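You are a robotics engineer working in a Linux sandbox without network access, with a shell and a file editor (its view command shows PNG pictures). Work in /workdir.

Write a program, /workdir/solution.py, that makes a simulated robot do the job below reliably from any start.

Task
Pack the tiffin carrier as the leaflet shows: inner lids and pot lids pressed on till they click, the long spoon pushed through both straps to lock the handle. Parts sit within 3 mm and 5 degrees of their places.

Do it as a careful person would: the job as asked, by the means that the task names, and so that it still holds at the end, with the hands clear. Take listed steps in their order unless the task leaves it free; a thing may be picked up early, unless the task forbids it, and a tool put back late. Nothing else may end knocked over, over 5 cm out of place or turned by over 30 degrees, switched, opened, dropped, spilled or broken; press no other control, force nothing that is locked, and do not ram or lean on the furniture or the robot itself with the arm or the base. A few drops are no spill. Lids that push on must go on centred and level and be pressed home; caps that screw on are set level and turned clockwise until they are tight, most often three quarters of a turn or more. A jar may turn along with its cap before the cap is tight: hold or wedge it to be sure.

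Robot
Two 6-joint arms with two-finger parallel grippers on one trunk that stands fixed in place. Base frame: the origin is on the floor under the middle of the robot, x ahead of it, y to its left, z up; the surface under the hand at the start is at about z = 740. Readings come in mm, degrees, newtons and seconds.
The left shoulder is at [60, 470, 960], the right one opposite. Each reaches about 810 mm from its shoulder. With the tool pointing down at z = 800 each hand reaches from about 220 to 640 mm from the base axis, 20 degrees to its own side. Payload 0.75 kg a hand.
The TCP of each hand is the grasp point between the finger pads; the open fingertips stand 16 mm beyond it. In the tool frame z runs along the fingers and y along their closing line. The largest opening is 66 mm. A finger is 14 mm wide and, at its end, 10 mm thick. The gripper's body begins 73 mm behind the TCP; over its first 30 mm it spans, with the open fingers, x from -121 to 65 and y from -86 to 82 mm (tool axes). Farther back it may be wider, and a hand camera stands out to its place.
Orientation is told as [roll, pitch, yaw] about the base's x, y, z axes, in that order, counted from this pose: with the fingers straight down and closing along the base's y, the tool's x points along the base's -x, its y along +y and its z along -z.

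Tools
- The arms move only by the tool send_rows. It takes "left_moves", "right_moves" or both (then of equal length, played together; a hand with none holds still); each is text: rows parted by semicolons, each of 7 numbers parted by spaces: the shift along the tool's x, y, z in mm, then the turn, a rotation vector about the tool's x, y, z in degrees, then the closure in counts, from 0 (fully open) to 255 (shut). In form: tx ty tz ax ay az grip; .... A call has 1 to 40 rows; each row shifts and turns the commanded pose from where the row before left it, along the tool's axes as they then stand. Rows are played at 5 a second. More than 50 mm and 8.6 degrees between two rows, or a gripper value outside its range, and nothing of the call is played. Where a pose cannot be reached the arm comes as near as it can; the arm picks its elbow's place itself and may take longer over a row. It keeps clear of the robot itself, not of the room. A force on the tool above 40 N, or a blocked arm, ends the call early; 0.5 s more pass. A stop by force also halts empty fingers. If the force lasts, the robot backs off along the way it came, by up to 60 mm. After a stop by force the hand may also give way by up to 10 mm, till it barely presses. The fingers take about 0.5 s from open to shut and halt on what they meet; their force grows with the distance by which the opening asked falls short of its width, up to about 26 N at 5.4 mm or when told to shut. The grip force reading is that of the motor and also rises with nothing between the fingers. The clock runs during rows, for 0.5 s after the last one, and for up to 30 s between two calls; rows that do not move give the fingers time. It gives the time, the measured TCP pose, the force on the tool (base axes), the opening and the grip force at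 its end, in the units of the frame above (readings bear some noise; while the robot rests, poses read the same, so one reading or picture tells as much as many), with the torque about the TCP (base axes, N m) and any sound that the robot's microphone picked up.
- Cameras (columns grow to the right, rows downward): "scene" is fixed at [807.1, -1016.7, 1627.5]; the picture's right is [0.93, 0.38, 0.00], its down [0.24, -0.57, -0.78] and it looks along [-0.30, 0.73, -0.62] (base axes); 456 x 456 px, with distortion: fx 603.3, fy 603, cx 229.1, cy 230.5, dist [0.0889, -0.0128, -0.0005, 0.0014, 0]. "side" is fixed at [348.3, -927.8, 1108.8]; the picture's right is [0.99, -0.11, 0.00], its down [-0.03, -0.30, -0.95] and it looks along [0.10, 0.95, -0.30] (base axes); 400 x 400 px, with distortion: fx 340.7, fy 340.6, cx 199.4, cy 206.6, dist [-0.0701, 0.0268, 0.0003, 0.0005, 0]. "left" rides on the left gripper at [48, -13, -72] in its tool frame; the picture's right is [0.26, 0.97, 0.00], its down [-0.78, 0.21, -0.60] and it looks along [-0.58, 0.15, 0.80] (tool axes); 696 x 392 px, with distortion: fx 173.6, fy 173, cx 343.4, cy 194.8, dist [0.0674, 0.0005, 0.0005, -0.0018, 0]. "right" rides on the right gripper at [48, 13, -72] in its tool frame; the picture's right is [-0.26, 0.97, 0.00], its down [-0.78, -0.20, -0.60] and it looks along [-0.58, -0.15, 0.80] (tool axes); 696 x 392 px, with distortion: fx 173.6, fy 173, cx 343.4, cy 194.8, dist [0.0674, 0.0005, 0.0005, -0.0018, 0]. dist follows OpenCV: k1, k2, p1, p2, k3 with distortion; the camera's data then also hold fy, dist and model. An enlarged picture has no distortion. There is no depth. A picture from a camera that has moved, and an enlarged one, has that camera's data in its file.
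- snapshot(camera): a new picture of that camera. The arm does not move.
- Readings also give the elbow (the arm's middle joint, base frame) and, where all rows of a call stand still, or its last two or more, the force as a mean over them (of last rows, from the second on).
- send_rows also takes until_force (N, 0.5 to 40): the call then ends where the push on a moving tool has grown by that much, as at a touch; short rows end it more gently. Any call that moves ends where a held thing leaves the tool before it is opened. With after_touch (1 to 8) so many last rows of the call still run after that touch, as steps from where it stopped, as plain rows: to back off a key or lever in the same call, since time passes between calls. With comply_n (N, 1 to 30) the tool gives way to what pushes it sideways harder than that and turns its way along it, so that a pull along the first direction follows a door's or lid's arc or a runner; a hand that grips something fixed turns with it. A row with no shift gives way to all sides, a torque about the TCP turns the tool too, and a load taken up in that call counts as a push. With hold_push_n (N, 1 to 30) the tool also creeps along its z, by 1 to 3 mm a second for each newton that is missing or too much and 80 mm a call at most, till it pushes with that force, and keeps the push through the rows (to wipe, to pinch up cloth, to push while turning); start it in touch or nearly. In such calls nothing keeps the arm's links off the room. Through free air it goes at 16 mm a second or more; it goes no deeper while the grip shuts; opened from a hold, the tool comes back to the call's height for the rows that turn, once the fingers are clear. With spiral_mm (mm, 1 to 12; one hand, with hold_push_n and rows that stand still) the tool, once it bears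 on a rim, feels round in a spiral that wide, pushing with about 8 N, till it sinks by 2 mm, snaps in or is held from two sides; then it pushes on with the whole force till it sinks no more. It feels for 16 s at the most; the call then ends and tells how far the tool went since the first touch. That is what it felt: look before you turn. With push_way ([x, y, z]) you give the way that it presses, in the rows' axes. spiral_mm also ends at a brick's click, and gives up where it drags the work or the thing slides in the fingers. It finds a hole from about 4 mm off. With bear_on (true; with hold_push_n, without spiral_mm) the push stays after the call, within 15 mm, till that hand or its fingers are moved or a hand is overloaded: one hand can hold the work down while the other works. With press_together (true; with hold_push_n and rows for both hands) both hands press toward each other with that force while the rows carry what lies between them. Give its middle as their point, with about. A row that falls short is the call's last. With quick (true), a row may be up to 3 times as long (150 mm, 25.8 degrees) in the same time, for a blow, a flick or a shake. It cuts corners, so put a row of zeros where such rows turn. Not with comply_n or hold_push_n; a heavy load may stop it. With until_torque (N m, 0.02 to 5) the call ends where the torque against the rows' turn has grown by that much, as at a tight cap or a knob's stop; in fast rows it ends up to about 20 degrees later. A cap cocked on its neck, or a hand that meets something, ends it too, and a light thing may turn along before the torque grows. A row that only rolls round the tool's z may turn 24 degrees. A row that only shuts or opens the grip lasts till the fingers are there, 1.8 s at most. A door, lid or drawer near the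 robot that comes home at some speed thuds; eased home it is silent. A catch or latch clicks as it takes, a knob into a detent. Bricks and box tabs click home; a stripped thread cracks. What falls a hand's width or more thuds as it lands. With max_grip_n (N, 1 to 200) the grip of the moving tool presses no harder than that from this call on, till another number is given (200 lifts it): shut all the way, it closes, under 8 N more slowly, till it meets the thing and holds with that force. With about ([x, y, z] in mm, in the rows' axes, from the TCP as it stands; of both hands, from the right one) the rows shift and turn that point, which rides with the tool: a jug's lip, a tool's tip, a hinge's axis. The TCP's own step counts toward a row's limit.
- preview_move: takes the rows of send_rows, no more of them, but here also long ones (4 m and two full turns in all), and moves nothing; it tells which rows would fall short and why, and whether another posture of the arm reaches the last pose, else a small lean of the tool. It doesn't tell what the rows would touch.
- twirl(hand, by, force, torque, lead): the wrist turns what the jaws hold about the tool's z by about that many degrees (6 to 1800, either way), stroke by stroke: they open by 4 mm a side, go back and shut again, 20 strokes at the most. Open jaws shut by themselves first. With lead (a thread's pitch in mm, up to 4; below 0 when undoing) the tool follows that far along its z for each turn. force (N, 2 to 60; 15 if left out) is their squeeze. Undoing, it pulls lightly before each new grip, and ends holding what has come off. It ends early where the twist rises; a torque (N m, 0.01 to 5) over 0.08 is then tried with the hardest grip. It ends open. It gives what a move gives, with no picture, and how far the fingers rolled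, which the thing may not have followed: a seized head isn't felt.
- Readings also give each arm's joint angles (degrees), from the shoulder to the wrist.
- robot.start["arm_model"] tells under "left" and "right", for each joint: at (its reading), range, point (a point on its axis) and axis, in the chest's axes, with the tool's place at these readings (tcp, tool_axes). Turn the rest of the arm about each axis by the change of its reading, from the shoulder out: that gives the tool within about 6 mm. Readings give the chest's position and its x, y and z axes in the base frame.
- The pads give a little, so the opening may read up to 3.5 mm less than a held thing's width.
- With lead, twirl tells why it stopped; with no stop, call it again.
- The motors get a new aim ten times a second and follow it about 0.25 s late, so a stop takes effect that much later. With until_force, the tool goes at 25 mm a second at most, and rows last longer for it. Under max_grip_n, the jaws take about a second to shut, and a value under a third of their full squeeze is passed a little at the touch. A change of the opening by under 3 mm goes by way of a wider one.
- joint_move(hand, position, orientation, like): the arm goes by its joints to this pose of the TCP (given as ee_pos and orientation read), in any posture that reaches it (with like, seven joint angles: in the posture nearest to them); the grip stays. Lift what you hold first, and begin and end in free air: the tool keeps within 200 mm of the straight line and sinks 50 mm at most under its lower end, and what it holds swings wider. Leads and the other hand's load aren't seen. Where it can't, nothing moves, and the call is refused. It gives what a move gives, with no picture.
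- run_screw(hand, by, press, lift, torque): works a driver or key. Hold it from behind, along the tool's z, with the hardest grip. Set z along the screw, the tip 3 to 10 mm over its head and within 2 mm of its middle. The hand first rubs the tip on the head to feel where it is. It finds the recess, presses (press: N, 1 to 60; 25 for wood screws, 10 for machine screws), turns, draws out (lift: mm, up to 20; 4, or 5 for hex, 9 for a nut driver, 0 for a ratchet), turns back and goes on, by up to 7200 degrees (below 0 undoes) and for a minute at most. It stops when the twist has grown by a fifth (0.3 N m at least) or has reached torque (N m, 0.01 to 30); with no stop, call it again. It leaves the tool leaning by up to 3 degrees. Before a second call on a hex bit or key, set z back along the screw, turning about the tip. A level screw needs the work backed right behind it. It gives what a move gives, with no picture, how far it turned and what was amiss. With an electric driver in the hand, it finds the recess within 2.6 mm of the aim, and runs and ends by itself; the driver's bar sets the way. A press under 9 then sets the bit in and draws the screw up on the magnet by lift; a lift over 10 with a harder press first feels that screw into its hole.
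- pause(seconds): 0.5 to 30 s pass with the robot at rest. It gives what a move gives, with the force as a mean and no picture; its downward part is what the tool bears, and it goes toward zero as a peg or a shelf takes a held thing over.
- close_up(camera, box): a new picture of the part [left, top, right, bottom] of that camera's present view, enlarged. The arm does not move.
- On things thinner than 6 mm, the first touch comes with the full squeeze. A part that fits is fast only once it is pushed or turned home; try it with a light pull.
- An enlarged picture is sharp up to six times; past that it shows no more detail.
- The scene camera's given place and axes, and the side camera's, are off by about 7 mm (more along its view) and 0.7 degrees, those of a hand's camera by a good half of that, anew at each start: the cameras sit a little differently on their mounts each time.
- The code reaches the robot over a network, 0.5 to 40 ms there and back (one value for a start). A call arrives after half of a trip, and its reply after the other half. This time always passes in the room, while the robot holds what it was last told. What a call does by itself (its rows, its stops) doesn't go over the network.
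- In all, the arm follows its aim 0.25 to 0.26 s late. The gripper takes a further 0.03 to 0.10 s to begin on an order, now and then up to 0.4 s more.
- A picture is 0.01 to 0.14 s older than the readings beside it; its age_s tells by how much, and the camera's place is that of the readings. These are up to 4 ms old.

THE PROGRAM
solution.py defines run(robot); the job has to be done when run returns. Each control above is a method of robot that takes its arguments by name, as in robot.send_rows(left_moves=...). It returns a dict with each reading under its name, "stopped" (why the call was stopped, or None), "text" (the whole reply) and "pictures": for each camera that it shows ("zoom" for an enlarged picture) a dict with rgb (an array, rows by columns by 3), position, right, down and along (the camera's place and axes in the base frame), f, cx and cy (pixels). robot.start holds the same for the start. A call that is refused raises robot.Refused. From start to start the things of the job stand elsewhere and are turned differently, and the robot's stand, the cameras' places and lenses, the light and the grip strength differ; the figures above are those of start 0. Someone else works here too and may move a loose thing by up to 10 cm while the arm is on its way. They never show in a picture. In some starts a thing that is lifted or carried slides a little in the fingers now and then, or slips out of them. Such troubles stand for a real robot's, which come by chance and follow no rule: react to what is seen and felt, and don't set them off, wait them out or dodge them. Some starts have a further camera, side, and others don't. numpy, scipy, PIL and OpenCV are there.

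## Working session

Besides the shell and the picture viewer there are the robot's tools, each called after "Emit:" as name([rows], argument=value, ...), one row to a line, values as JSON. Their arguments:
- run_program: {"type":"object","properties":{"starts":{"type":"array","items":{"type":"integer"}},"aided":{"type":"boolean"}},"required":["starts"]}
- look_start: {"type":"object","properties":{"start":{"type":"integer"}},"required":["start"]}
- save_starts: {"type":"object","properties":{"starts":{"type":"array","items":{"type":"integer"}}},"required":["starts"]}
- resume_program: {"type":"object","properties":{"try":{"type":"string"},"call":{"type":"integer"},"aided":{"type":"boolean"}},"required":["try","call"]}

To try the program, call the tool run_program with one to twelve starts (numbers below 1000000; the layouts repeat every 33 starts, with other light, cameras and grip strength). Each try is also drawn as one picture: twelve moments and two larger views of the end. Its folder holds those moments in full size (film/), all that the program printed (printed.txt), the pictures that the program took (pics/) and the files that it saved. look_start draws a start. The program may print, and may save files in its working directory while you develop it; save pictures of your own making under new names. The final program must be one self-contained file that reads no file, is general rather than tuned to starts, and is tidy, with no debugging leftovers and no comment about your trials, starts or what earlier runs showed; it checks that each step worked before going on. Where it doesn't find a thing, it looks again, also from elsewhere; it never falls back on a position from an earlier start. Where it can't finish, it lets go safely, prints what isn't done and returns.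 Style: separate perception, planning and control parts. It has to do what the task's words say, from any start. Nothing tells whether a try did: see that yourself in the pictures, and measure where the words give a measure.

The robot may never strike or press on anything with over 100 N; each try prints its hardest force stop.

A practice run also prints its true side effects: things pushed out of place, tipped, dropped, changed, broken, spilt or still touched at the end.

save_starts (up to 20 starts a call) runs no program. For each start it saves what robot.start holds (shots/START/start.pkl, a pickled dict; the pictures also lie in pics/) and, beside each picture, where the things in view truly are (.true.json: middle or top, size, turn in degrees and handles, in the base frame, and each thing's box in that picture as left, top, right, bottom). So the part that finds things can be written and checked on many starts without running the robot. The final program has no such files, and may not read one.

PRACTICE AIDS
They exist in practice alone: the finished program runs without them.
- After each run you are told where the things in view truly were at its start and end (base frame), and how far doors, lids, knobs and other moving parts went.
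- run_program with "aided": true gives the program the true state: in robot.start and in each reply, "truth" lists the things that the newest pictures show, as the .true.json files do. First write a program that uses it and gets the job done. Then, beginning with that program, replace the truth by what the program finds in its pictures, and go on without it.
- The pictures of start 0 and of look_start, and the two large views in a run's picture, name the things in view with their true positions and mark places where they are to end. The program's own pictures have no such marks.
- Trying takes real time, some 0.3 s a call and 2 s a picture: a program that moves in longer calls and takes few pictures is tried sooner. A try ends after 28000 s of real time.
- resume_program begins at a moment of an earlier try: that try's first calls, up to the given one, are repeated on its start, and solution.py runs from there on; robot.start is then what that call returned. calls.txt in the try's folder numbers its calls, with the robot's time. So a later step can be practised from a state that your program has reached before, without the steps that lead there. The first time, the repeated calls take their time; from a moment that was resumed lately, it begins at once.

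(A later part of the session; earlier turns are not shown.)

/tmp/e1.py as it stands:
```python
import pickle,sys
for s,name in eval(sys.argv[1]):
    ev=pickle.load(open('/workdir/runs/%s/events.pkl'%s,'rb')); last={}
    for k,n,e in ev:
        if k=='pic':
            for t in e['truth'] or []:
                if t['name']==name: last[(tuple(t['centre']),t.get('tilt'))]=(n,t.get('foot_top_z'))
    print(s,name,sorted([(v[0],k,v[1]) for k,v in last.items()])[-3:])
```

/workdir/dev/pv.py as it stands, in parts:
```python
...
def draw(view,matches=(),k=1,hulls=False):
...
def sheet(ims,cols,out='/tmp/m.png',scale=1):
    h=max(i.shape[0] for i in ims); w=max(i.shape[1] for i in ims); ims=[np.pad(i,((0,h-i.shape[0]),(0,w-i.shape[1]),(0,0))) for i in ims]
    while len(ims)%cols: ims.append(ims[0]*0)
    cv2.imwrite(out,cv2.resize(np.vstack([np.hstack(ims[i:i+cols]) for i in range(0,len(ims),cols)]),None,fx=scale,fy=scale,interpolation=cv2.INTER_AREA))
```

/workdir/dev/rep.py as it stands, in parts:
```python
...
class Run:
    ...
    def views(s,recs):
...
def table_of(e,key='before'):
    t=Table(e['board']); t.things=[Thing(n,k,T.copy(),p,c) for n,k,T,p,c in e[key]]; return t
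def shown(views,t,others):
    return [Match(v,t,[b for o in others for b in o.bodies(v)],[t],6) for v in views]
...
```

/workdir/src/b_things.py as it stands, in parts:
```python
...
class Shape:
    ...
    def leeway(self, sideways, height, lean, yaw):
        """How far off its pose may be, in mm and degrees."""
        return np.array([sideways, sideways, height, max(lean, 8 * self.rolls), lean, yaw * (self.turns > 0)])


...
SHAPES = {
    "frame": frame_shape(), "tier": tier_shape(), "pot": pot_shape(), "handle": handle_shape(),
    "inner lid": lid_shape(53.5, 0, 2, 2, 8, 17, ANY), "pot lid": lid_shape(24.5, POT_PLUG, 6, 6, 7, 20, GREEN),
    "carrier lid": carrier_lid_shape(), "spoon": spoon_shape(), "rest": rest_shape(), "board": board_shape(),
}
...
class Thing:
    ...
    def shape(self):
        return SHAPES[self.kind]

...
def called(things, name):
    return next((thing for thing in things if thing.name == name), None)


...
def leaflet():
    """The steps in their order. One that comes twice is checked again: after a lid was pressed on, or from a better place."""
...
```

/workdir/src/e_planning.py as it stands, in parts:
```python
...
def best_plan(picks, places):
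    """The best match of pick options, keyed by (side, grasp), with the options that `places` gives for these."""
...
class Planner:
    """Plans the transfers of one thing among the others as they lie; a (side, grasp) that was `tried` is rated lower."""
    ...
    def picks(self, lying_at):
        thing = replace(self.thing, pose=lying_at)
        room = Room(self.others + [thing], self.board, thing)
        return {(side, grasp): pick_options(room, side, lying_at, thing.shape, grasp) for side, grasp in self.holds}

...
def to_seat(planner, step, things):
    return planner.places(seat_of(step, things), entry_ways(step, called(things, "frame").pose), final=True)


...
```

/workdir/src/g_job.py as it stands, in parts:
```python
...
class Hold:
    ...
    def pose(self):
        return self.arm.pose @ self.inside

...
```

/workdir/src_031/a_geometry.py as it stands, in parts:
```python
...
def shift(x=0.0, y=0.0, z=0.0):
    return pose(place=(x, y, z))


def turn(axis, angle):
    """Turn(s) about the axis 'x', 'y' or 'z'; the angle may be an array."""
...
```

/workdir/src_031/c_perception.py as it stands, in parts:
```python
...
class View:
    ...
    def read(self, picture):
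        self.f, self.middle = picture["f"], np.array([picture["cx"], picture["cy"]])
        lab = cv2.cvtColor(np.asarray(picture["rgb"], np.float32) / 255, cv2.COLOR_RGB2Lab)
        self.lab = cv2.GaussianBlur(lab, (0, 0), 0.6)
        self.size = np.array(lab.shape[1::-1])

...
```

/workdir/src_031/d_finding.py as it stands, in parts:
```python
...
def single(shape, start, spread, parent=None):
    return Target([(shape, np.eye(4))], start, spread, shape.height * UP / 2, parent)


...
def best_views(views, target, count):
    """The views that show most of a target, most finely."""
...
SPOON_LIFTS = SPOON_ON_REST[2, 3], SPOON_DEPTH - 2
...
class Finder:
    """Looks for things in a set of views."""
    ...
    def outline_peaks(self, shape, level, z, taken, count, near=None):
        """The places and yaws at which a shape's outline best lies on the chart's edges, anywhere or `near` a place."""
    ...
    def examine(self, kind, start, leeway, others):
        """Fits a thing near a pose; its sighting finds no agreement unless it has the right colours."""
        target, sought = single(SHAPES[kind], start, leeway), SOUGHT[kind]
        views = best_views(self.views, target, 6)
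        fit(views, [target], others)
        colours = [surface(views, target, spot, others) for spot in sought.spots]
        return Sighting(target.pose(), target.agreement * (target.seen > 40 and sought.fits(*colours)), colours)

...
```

```bash
cd /workdir; for r in runs/033_start97 runs/033_start141; do echo $r; awk '/pick spoon/{c++} c>=1' $r/log.txt | grep "align\|pick\|went [1-9]\|MISHAP\|grasp\|lifted" | head -32 | cut -c1-200; done; for r in runs/030_* runs/033_*; do echo -n "$r "; awk '/pick spoon/{c++} c==1' $r/log.txt | grep "align" | sed 's/.*ERR\(([^)]*)\).*/\1/' | tr '\n' ' ' | cut -c1-150; echo; done
```

```text
runs/033_start97
[733 916] == pick spoon right rating 21 tilt 51 heading 75>92 
[746 938]    grasp: seen-survey (-0.4 2.1 1.3) tool err (0.3 0.5 1.0) width 28.5 134/94 265/92
[749 941]    lifted hand(-0.4 -0.9 0.1)(-1.5 0.1 -0.2) lean 12.1/11 w 28.5 84/84
[754 947]    align* (6.3 -172.2 -0.5) ERR(-0.9 2.8 0.5) hand(-0.0 0.0 -0.0)(-0.0 -0.0 0.0) lean 1.0/1 fr (418.7 -31.0 752.3) 0.4 -90.5 W1 W6 504/75 FAIL344/59 =FAIL351/58
[760 955]    align* (6.0 -155.1 -3.5) ERR(-0.1 2.9 2.5) hand(-0.0 -0.0 0.0)(-0.0 -0.0 0.0) lean 0.6/1 fr (418.1 -30.9 752.2) 0.2 -90.3 W1 W7 399/79 FAIL345/50 =FAIL338/57
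[775 969]      carrier went 7.0
[781 972]    align* (2.6 -157.3 0.1) ERR(-0.7 2.7 5.1) hand(0.0 0.0 -0.0)(-0.0 -0.0 0.0) lean 0.5/2 fr (420.2 -30.1 752.1) 0.3 -88.0 W3 W6 467/75 FAIL269/54 =FAIL268/55
[800 989]      carrier went 1.5
[806 992]    align* (2.2 -156.0 -1.2) ERR(-0.1 3.1 7.8) hand(-0.0 -0.0 -0.0)(-0.0 -0.0 -0.0) lean 0.2/4 fr (422.3 -29.0 751.4) 0.2 -85.5 W3 W9 566/72 FAIL345/46 =FAIL350/46
[831 1013]    align* (4.8 -155.8 -0.9) ERR(-0.0 3.3 7.1) hand(0.0 -0.0 -0.0)(0.0 -0.0 0.0) lean 0.2/4 fr (423.5 -29.6 752.2) 0.4 -84.4 W2 W11 582/72 FAIL337/45 =FAIL313/57
[850 1031]      carrier went 1.5
[856 1034]    align* (5.3 -156.6 -1.1) ERR(-0.3 2.5 8.9) hand(0.0 0.0 0.0)(0.0 -0.0 0.0) lean 0.5/6 fr (424.3 -28.9 752.3) 0.3 -83.8 W2 W8 597/74 FAIL329/51 =FAIL321/52
[875 1050]      carrier went 1.0
[881 1054]    align* (4.9 -156.6 -0.4) ERR(-1.6 2.5 9.6) hand(-0.0 0.0 0.0)(0.0 -0.0 -0.0) lean 0.2/6 fr (424.8 -28.0 752.2) 0.3 -83.5 W2 W8 581/69 FAIL322/47 =FAIL296/49
[900 1071]      carrier went 1.0
[900 1071]    MISHAP the spoon doesn't go through the strap 
[946 1150] == pick spoon right rating 27 tilt 26 heading 88>98 
[957 1193]    grasp: seen-survey (-1.5 1.4 2.4) tool err (-4.2 8.6 -4.9) width 28.0 78/60 3106/78 138/94 276/95
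[960 1196]    lifted hand(-2.3 1.1 2.8)(-3.3 1.4 -7.7) lean 29.0/30 w 28.0 129/97
[965 1206]    align* (24.5 -169.6 -1.1) ERR(-0.7 0.6 -0.1) hand(-0.0 0.1 -0.9)(0.5 -0.0 0.0) lean 0.8/1 fr (426.0 -28.9 752.3) 0.7 -82.8 W1 W8 963/77 411/78 =411/79
[971 1212]    align* (22.0 -154.7 -0.6) ERR(-0.2 1.5 -0.6) hand(0.1 -0.0 -0.2)(0.6 -0.0 0.0) lean 1.1/1 fr (425.9 -28.6 752.5) 0.5 -82.6 W2 W9 924/73 402/74 =405/80
[997 1228]    MISHAP dropped on purpose 
[1036 1293] == pick spoon right rating 22 tilt 7 heading 97>98 
[1047 1322]    grasp: seen-survey (-0.9 0.6 1.1) tool err (-1.1 -0.1 -4.4) width 28.2 3122/76 138/92 276/93
[1050 1325]    lifted hand(-0.3 -0.7 0.3)(-0.7 -0.1 0.2) lean 2.1/1 w 28.2 128/97
[1055 1328]    align* (24.6 -175.8 -0.2) ERR(-0.5 0.4 -0.2) hand(-0.1 0.1 -0.8)(0.4 -0.4 -0.0) lean 0.6/1 fr (425.4 -27.8 752.1) 0.4 -82.5 W1 W9 655/74 411/75 =409/78
[1061 1332]    align* (22.9 -154.5 1.9) ERR(-0.3 0.7 0.9) hand(-0.2 -0.1 -0.6)(0.5 -0.3 0.1) lean 0.9/1 fr (425.5 -27.9 752.0) 0.5 -82.5 W1 W8 600/77 398/72 =401/78
[1091 1348]    align* (4.9 -32.2 -1.4) ERR(-0.3 0.0 1.6) hand(0.0 -0.0 -0.0)(-0.0 0.0 -0.0) lean 0.5/2 fr (425.1 -27.4 752.4) 0.3 -82.5 W1 W5 527/77 340/64 =336/69
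[1119 1364] == pick spoon right rating 32 tilt 15 heading 96>98 again
[1127 1375] == pick spoon right rating 32 tilt 8 heading 98>98 again
runs/033_start141
[848 1267] == pick spoon right rating 22 tilt 50 heading 77>92 
[861 1285]    grasp: seen-survey (-0.6 0.2 1.8) tool err (-1.8 -1.1 0.6) width 28.4 134/97 265/96
[864 1288]    lifted hand(-1.5 -2.0 3.5)(-0.5 2.3 1.7) lean 11.3/11 w 28.4 84/76
[869 1294]    align* (1.7 -175.2 -2.5) ERR(-2.6 -0.2 2.5) hand(3.2 1.8 -2.2)(0.2 -2.1 -1.5) lean 1.1/0 fr (469.9 67.4 751.3) 0.3 -90.6 W3 W2 518/74 FAIL388/59 =376/77
[875 1307]    align* (5.6 -155.1 -1.3) ERR(-1.5 -0.1 2.7) hand(-0.2 0.5 -0.9)(0.5 -0.7 0.2) lean 1.1/0 fr (470.0 67.0 751.6) 0.2 -90.4 W3 W3 401/79 321/71 =334/78
[890 1316]      carrier went 1.0
[896 1319]    align* (0.6 -157.8 0.2) ERR(-1.2 -1.8 3.2) hand(0.9 0.4 -0.2)(1.0 -0.4 -0.1) lean 1.0/1 fr (471.1 66.9 751.2) 0.5 -89.6 W3 W4 493/77 338/64 =340/71
[911 1328]      carrier went 1.0
[917 1331]    align* (1.1 -154.6 2.9) ERR(-1.3 0.4 4.9) hand(-0.5 -1.8 1.9)(-1.4 1.5 0.9) lean 2.0/1 fr (471.8 67.9 751.6) 0.3 -88.4 W3 W4 500/72 FAIL367/59 =376/62
[927 1341]      carrier went 2.0
[933 1343]    align* (3.0 -155.0 -0.0) ERR(-2.5 1.0 6.0) hand(-1.1 -0.2 -0.6)(0.0 -0.2 0.2) lean 0.1/1 fr (471.8 67.9 751.1) 0.3 -88.6 W5 W6 474/74 FAIL378/59 =378/62
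[948 1354]      carrier went 1.0
[954 1357]    align* (5.0 -156.2 -0.2) ERR(-1.4 0.8 5.8) hand(0.7 -0.0 -1.1)(0.4 -1.1 0.3) lean 0.7/2 fr (472.1 67.3 750.6) 0.2 -88.3 W3 W5 400/77 368/61 =362/66
[970 1365]    align* (3.5 -157.6 -0.4) ERR(-1.9 0.4 5.6) hand(0.7 -0.5 -0.4)(-0.7 0.0 -0.1) lean 0.6/1 fr (472.4 68.2 751.2) 0.2 -88.3 W3 W3 463/79 355/63 =360/67
[985 1373]    MISHAP the spoon doesn't go through the strap 
[1031 1452] == pick spoon right rating 27 tilt 41 heading 81>93 
[1042 1492]    grasp: seen-survey (-0.5 -3.8 3.9) tool err (-0.3 -0.5 1.1) width 28.4 60/83 3600/72 136/94 270/88
[1045 1495]    lifted hand(-0.7 -0.1 -1.4)(-0.3 0.2 -0.5) lean 5.0/6 w 28.4 121/91
[1050 1501]    align* (3.4 -172.1 -4.5) ERR(-4.7 -2.0 5.5) hand(0.3 -1.7 -4.2)(-0.8 -2.3 1.8) lean 2.1/5 fr (473.4 67.7 751.9) 0.4 -87.5 W3 W7 512/74 FAIL490/46 =495/61
[1056 1510]    align* (8.8 -152.3 -2.5) ERR(-2.3 0.7 4.5) hand(-1.3 0.8 -3.2)(-0.3 -2.9 -0.8) lean 3.4/4 fr (473.1 67.8 751.4) 0.2 -87.6 W2 W8 462/77 FAIL403/57 =406/67
[1072 1522]    align* (8.1 -155.5 -3.0) ERR(-1.9 -0.5 2.0) hand(0.3 1.0 -3.5)(0.2 -2.5 -0.9) lean 2.4/2 fr (473.2 68.1 751.2) 0.3 -87.5 W3 W6 497/77 378/78 =378/82
[1098 1537]    MISHAP dropped on purpose 
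[1137 1603] == pick spoon right rating 27 tilt 65 heading 103>92 again
[1151 1633]    grasp: seen-survey (-1.5 0.9 4.4) tool err (-0.0 -0.4 0.1) width 27.9 
[1159 1646]    align* (2.2 -33.4 -0.2) ERR(-0.7 4.7 2.8) hand(0.0 -0.0 -0.0)(0.0 0.0 -0.0) lean 0.5/1 fr (472.0 69.1 752.0) 0.2 -87.2 W3 W5 504/77 FAIL314/55 =FAIL315/59
[1178 1656]      carrier went 2.5
[1184 1658]    align* (2.1 -37.3 -1.9) ERR(0.5 2.8 0.1) hand(3.2 0.8 -1.5)(2.3 0.2 -0.9) lean 2.2/2 fr (472.9 68.8 751.9) 0.0 -86.4 W4 W6 465/81 279/74 =316/74
[1212 1674] == pick spoon right rating 26 tilt 40 heading 94>93 again
[1220 1684] == pick spoon right rating 28 tilt 40 heading 94>94 again
[1235 1704]    grasp: seen-survey (-0.4 -0.3 -0.3) tool err (-1.0 -0.5 0.2) width 27.7 
[1244 1709] == pick spoon right rating 27 tilt 30 heading 93>93 again
runs/030_start34 (-0.6 1.3 2.1) (1.0 1.4 1.8) (0.5 2.1 2.6) 

runs/030_start36 (1.6 0.6 1.7) (0.8 -0.3 1.4) (1.1 -0.2 2.6) 

runs/030_start48 (0.2 -0.9 3.0) (0.4 -0.6 1.5) (1.1 -1.9 3.7) 

runs/030_start51 (-0.2 -1.4 1.6) (0.5 -2.5 1.8) (-0.5 -3.2 0.8) 

runs/030_start52 (0.0 3.6 1.7) (0.4 2.0 1.4) (1.3 1.2 1.5) 

runs/030_start56 (5.5 -0.2 -0.2) (-0.2 -0.7 0.6) (0.7 -0.2 2.9) 

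runs/030_start57 (-0.2 -0.6 2.4) (-1.3 -1.7 2.3) (-0.7 -2.4 3.5) 

runs/030_start58 (-1.4 -2.1 1.5) (-1.2 -1.9 0.6) (-0.2 -3.9 2.6) 

runs/030_start59 (1.4 -0.4 2.8) (1.0 -0.0 2.5) (1.5 0.1 2.7) (0.4 -1.4 2.8) 

runs/030_start61 (0.2 1.4 2.4) (-0.2 2.3 1.8) (0.6 1.3 1.8) (-0.2 1.3 2.2) (-0.4 1.8 2.4) (-0.1 0.2 2.0) 

runs/030_start62 (-1.6 0.5 1.4) (-1.7 -0.2 1.8) (0.3 -1.8 1.6) 

runs/030_start65 (0.3 0.1 2.6) (0.2 -1.6 -0.3) (0.2 -0.9 1.1) (0.1 0.5 2.3) (0.7 -0.8 1.4) 

runs/033_start103 (0.1 1.1 1.6) (-1.3 0.5 1.5) (-0.6 0.3 1.7) 

runs/033_start110 (-2.6 0.6 2.8) (-2.7 1.5 1.9) 

runs/033_start113 
runs/033_start120 (-0.8 -3.2 1.8) (-1.4 -3.4 1.3) 

runs/033_start125 
runs/033_start130 (-0.2 0.2 -0.3) (-3.1 -3.1 4.7) 

runs/033_start133 (-1.8 3.6 5.3) (-2.6 0.7 6.0) 

runs/033_start141 (-2.6 -0.2 2.5) (-1.5 -0.1 2.7) (-1.2 -1.8 3.2) (-1.3 0.4 4.9) (-2.5 1.0 6.0) (-1.4 0.8 5.8) (-1.9 0.4 5.6) 

runs/033_start5 
runs/033_start68 (-1.2 -3.2 2.4) (-1.1 -2.3 2.6) 

runs/033_start9 (-1.3 0.3 1.1) (-0.9 -0.4 0.6) (0.0 -2.0 1.7) 

runs/033_start97 (-0.9 2.8 0.5) (-0.1 2.9 2.5) (-0.7 2.7 5.1) (-0.1 3.1 7.8) (-0.0 3.3 7.1) (-0.3 2.5 8.9) (-1.6 2.5 9.6) 
```

```bash
cd /workdir; for r in runs/030_* runs/033_*; do echo -n "${r#runs/} "; awk '/pick spoon/{c++} c==1' $r/log.txt | grep "align\|pick spoon" | sed 's/.*pick spoon//; s/.*align.* \([^ ]*\) =\([^ ]*\)$/\2/' | tr '\n' ' ' | cut -c1-150; echo; done | grep . ; cat > /tmp/t10.py <<'E'
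exec(open('/workdir/dev/rep.py').read())
for s in ('033_start97','033_start141','033_start68','033_start133','033_start120','033_start110','030_start61'):
    r=Run(s); e=[e for n,e in r.round if e['step']=='handle'][-1]; t=table_of(e,'after'); step=leaflet()[-1]; th=called(t.things,'spoon')
    P=Planner(t.things,t.board,th); on=to_seat(P,step,t.things); picks=P.picks(th.pose)
    print(s,th.pose[2,:3].round(2))
    print('   ',[(round(deg(np.arcsin(-g.pose[0,2]))),round(picks['right',g].ratings.max()),round(on('right',g).ratings.max()),round(best_plan({('right',g):picks['right',g]},on).rating)) for g in th.shape.grasps if g.seats])
E
OMP_NUM_THREADS=1 python3 /tmp/t10.py
```

```text
030_start34  right rating 22 tilt 40 heading 84>94  423/66 407/71 FAIL216/36 
030_start36  right rating 22 tilt 50 heading 78>91  280/75 297/73 FAIL269/50 
030_start48  right rating 27 tilt 40 heading 86>89  342/76 316/78 FAIL217/59 
030_start51  right rating 21 tilt 50 heading 77>90  329/77 307/79 303/65 
030_start52  right rating 24 tilt 40 heading 83>90  371/64 350/77 181/71 
030_start56  right rating 20 tilt 50 heading 80>1  352/69 340/77 FAIL320/43 
030_start57  right rating 22 tilt 50 heading 76>88  293/67 281/78 FAIL322/40 
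030_start58  right rating 26 tilt 39 heading 85>89  410/86 425/89 FAIL318/56 
030_start59  right rating 22 tilt 50 heading 78>94  263/68 197/73 186/73 211/84 
030_start61  right rating 25 tilt 40 heading 84>91  450/88 430/89 432/85 440/85 438/83 263/74 
030_start62  right rating 25 tilt 40 heading 84>90  309/80 295/83 207/78 
030_start65  right rating 24 tilt 40 heading 82>88  390/74 366/73 329/82 365/73 314/65 
033_start103  right rating 24 tilt 40 heading 84>89  484/82 463/87 267/80 
033_start110  right rating 22 tilt 50 heading 77>89  284/79 295/75 
033_start113 
033_start120  right rating 21 tilt 50 heading 78>89  229/85 234/81 
033_start125  right rating 22 tilt 40 heading 83>90  
033_start130  right rating 23 tilt 40 heading 83>92  337/60 403/63 
033_start133  right rating 22 tilt 50 heading 80>91  FAIL236/50 FAIL247/57 
033_start141  right rating 22 tilt 50 heading 77>92  376/77 334/78 340/71 376/62 378/62 362/66 360/67 
033_start5  right rating 28 tilt 40 heading 86>90  
033_start68  right rating 26 tilt 40 heading 85>90  497/77 476/81 
033_start9  right rating 28 tilt 40 heading 87>90  368/68 354/74 FAIL238/51 
033_start97  right rating 21 tilt 51 heading 75>92  FAIL351/58 FAIL338/57 FAIL268/55 FAIL350/46 FAIL313/57 FAIL321/52 FAIL296/49 
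033_start97 [ 0.  -0.2  1. ]
    [(0, -99, 16, -99), (8, -99, 16, -99), (15, -99, 16, -99), (22, -99, 16, -99), (30, -99, 16, -99), (40, 6, 16, 17), (50, 14, 15, 21)]
033_start141 [ 0.  -0.2  1. ]
    [(0, -99, -99, -99), (8, -99, -99, -99), (15, -99, -99, -99), (22, -99, -99, -99), (30, -99, 14, -99), (40, 9, 16, 21), (50, 15, 16, 22)]
033_start68 [ 0.  -0.1  1. ]
    [(0, -99, 15, -99), (8, -99, 16, -99), (15, -17, 16, -8), (22, -8, 16, 2), (30, 8, 16, 21), (40, 14, 16, 26), (50, 14, 15, 21)]
033_start133 [ 0.  -0.2  1. ]
    [(0, -99, -99, -99), (8, -99, -99, -99), (15, -99, -99, -99), (22, -99, -99, -99), (30, -16, -99, -99), (40, 10, 14, 21), (50, 15, 15, 22)]
033_start120 [ 0.  -0.2  1. ]
    [(0, -99, 16, -99), (8, -99, 16, -99), (15, -99, 16, -99), (22, -99, 16, -99), (30, -99, 16, -99), (40, 6, 16, 16), (50, 14, 15, 21)]
033_start110 [ 0.  -0.2  1. ]
    [(0, -99, -99, -99), (8, -99, 13, -99), (15, -99, 15, -99), (22, -99, 16, -99), (30, -99, 16, -99), (40, 8, 16, 20), (50, 15, 16, 22)]
030_start61 [ 0.  -0.1  1. ]
    [(0, -99, -99, -99), (8, -99, -99, -99), (15, -19, -99, -99), (22, -12, -99, -99), (30, 7, 14, 19), (40, 13, 16, 25), (50, 15, 16, 22)]
```

```bash
cd /workdir; cat > /tmp/t11.py <<'E'
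exec(open('/workdir/dev/rep.py').read())
r=Run('033_start133'); n,e=r.stock[1]; t=table_of(e); views=r.views(e['views']); print(n,len(views))
known=[x for x in t.things if x.kind!='spoon']; F=Finder(views,t.board)
for lift in SPOON_LIFTS: print([(round(s,2),p,round(deg(y))) for s,p,y in F.outline_peaks(SHAPES['spoon'],0,750+lift,[x for x in known if x.kind!='rest'],7)])
others=[single(x.shape,x.pose,np.zeros(6)) for x in known]
for roll in (0,180):
    s=F.examine('spoon',shift(519,43,754)@turn('z',rad(-122))@turn('x',rad(roll)),SHAPES['spoon'].leeway(3,1,1,3),others); print(s.agreement,s.colours,s.pose[:3,3])
tg=single(SHAPES['spoon'],shift(519,43,754)@turn('z',rad(-122)),np.zeros(6)); vs=best_views(views,tg,6)
sheet([draw(v,shown([v],tg,others)) for v in vs],3,scale=.8)
E
OMP_NUM_THREADS=1 python3 /tmp/t11.py; python3 /tmp/e1.py "[('033_start133','long spoon'),('033_start125','long spoon'),('033_start120','long spoon')]"
```

```text
910 16
[(np.float32(0.41), array([344., 162.]), 89), (np.float32(0.39), array([344., 128.]), 275), (np.float32(0.36), array([344., 108.]), 272), (np.float32(0.36), array([344., 182.]), 89), (np.float32(0.36), array([340.,  70.]), 266), (np.float32(0.35), array([334., 204.]), 103), (np.float32(0.35), array([338.,  50.]), 266)]
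[(np.float32(0.43), array([344., 164.]), 89), (np.float32(0.4), array([ 690., -246.]), 272), (np.float32(0.4), array([ 440., -306.]), 0), (np.float32(0.4), array([342., 124.]), 272), (np.float32(0.39), array([ 636., -304.]), 0), (np.float32(0.38), array([328., 498.]), 92), (np.float32(0.38), array([334., 194.]), 100)]
0.9659685863874345 [array([54.2,  2.1,  4.9,  0.8], dtype=float32)] [521.   50.8 755.1]
0.9633507853403142 [array([54.7,  2. ,  4.8,  1.4], dtype=float32)] [521.   50.8 755.1]
033_start133 long spoon [(864, ((470.0, -32.0, 977.0), 3), [968.0, 986.0]), (869, ((471.0, -21.0, 977.0), 3), [968.0, 987.0]), (1181, ((519.0, 43.0, 753.0), 1), [748.0, 758.0])]
033_start125 long spoon [(1332, ((441.0, -140.0, 754.0), 176), [749.0, 759.0]), (1382, ((435.0, -140.0, 754.0), 176), [749.0, 759.0]), (1432, ((438.0, -142.0, 754.0), 176), [749.0, 759.0])]
033_start120 long spoon [(966, ((409.0, -185.0, 986.0), 0), [981.0, 990.0]), (970, ((409.0, -180.0, 984.0), 0), [979.0, 988.0]), (1571, ((409.0, -136.0, 840.0), 65), [747.0, 932.0])]
```

View /tmp/m.png

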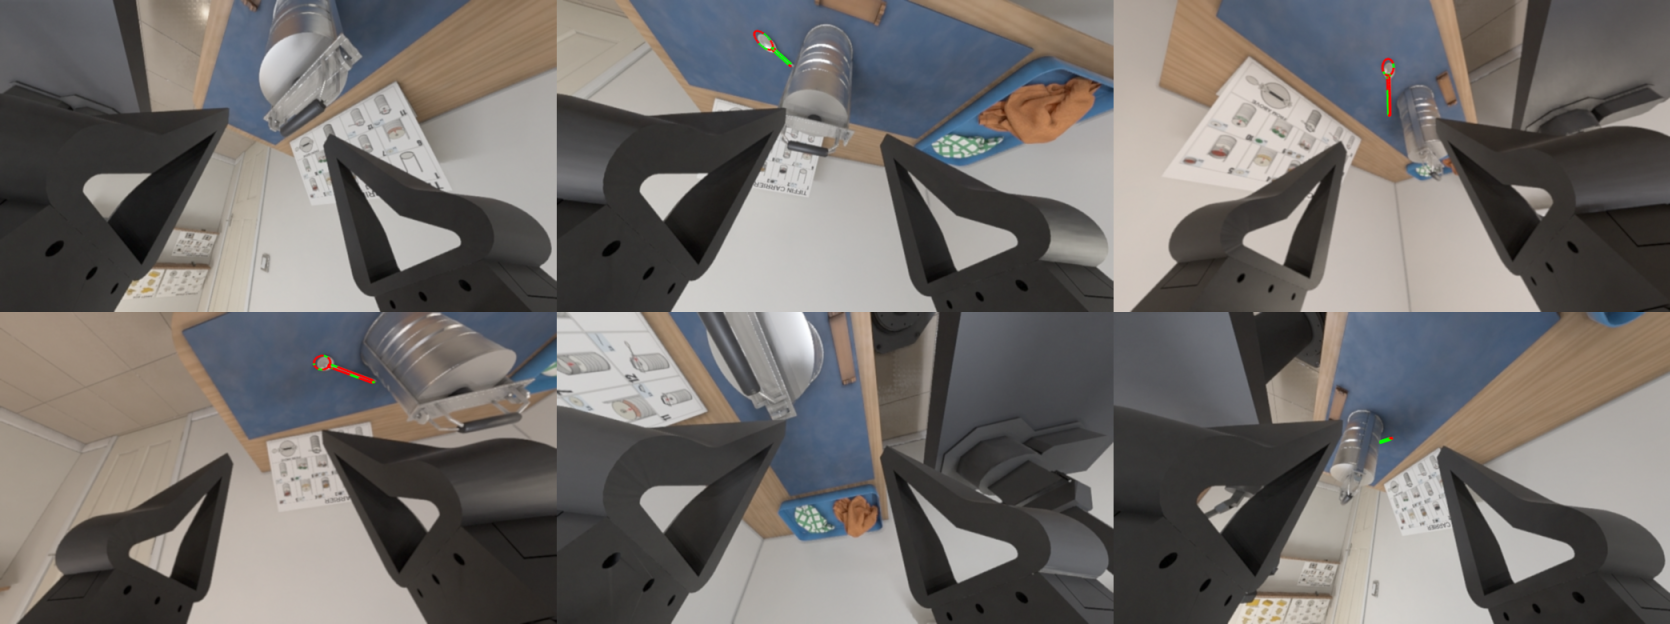

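```bash
cd /workdir; wc -l src/*
```

```text
   218 src/a_geometry.py
   341 src/b_things.py
   326 src/c_perception.py
   436 src/d_finding.py
   465 src/e_planning.py
   155 src/f_control.py
   553 src/g_job.py
  2494 total
```

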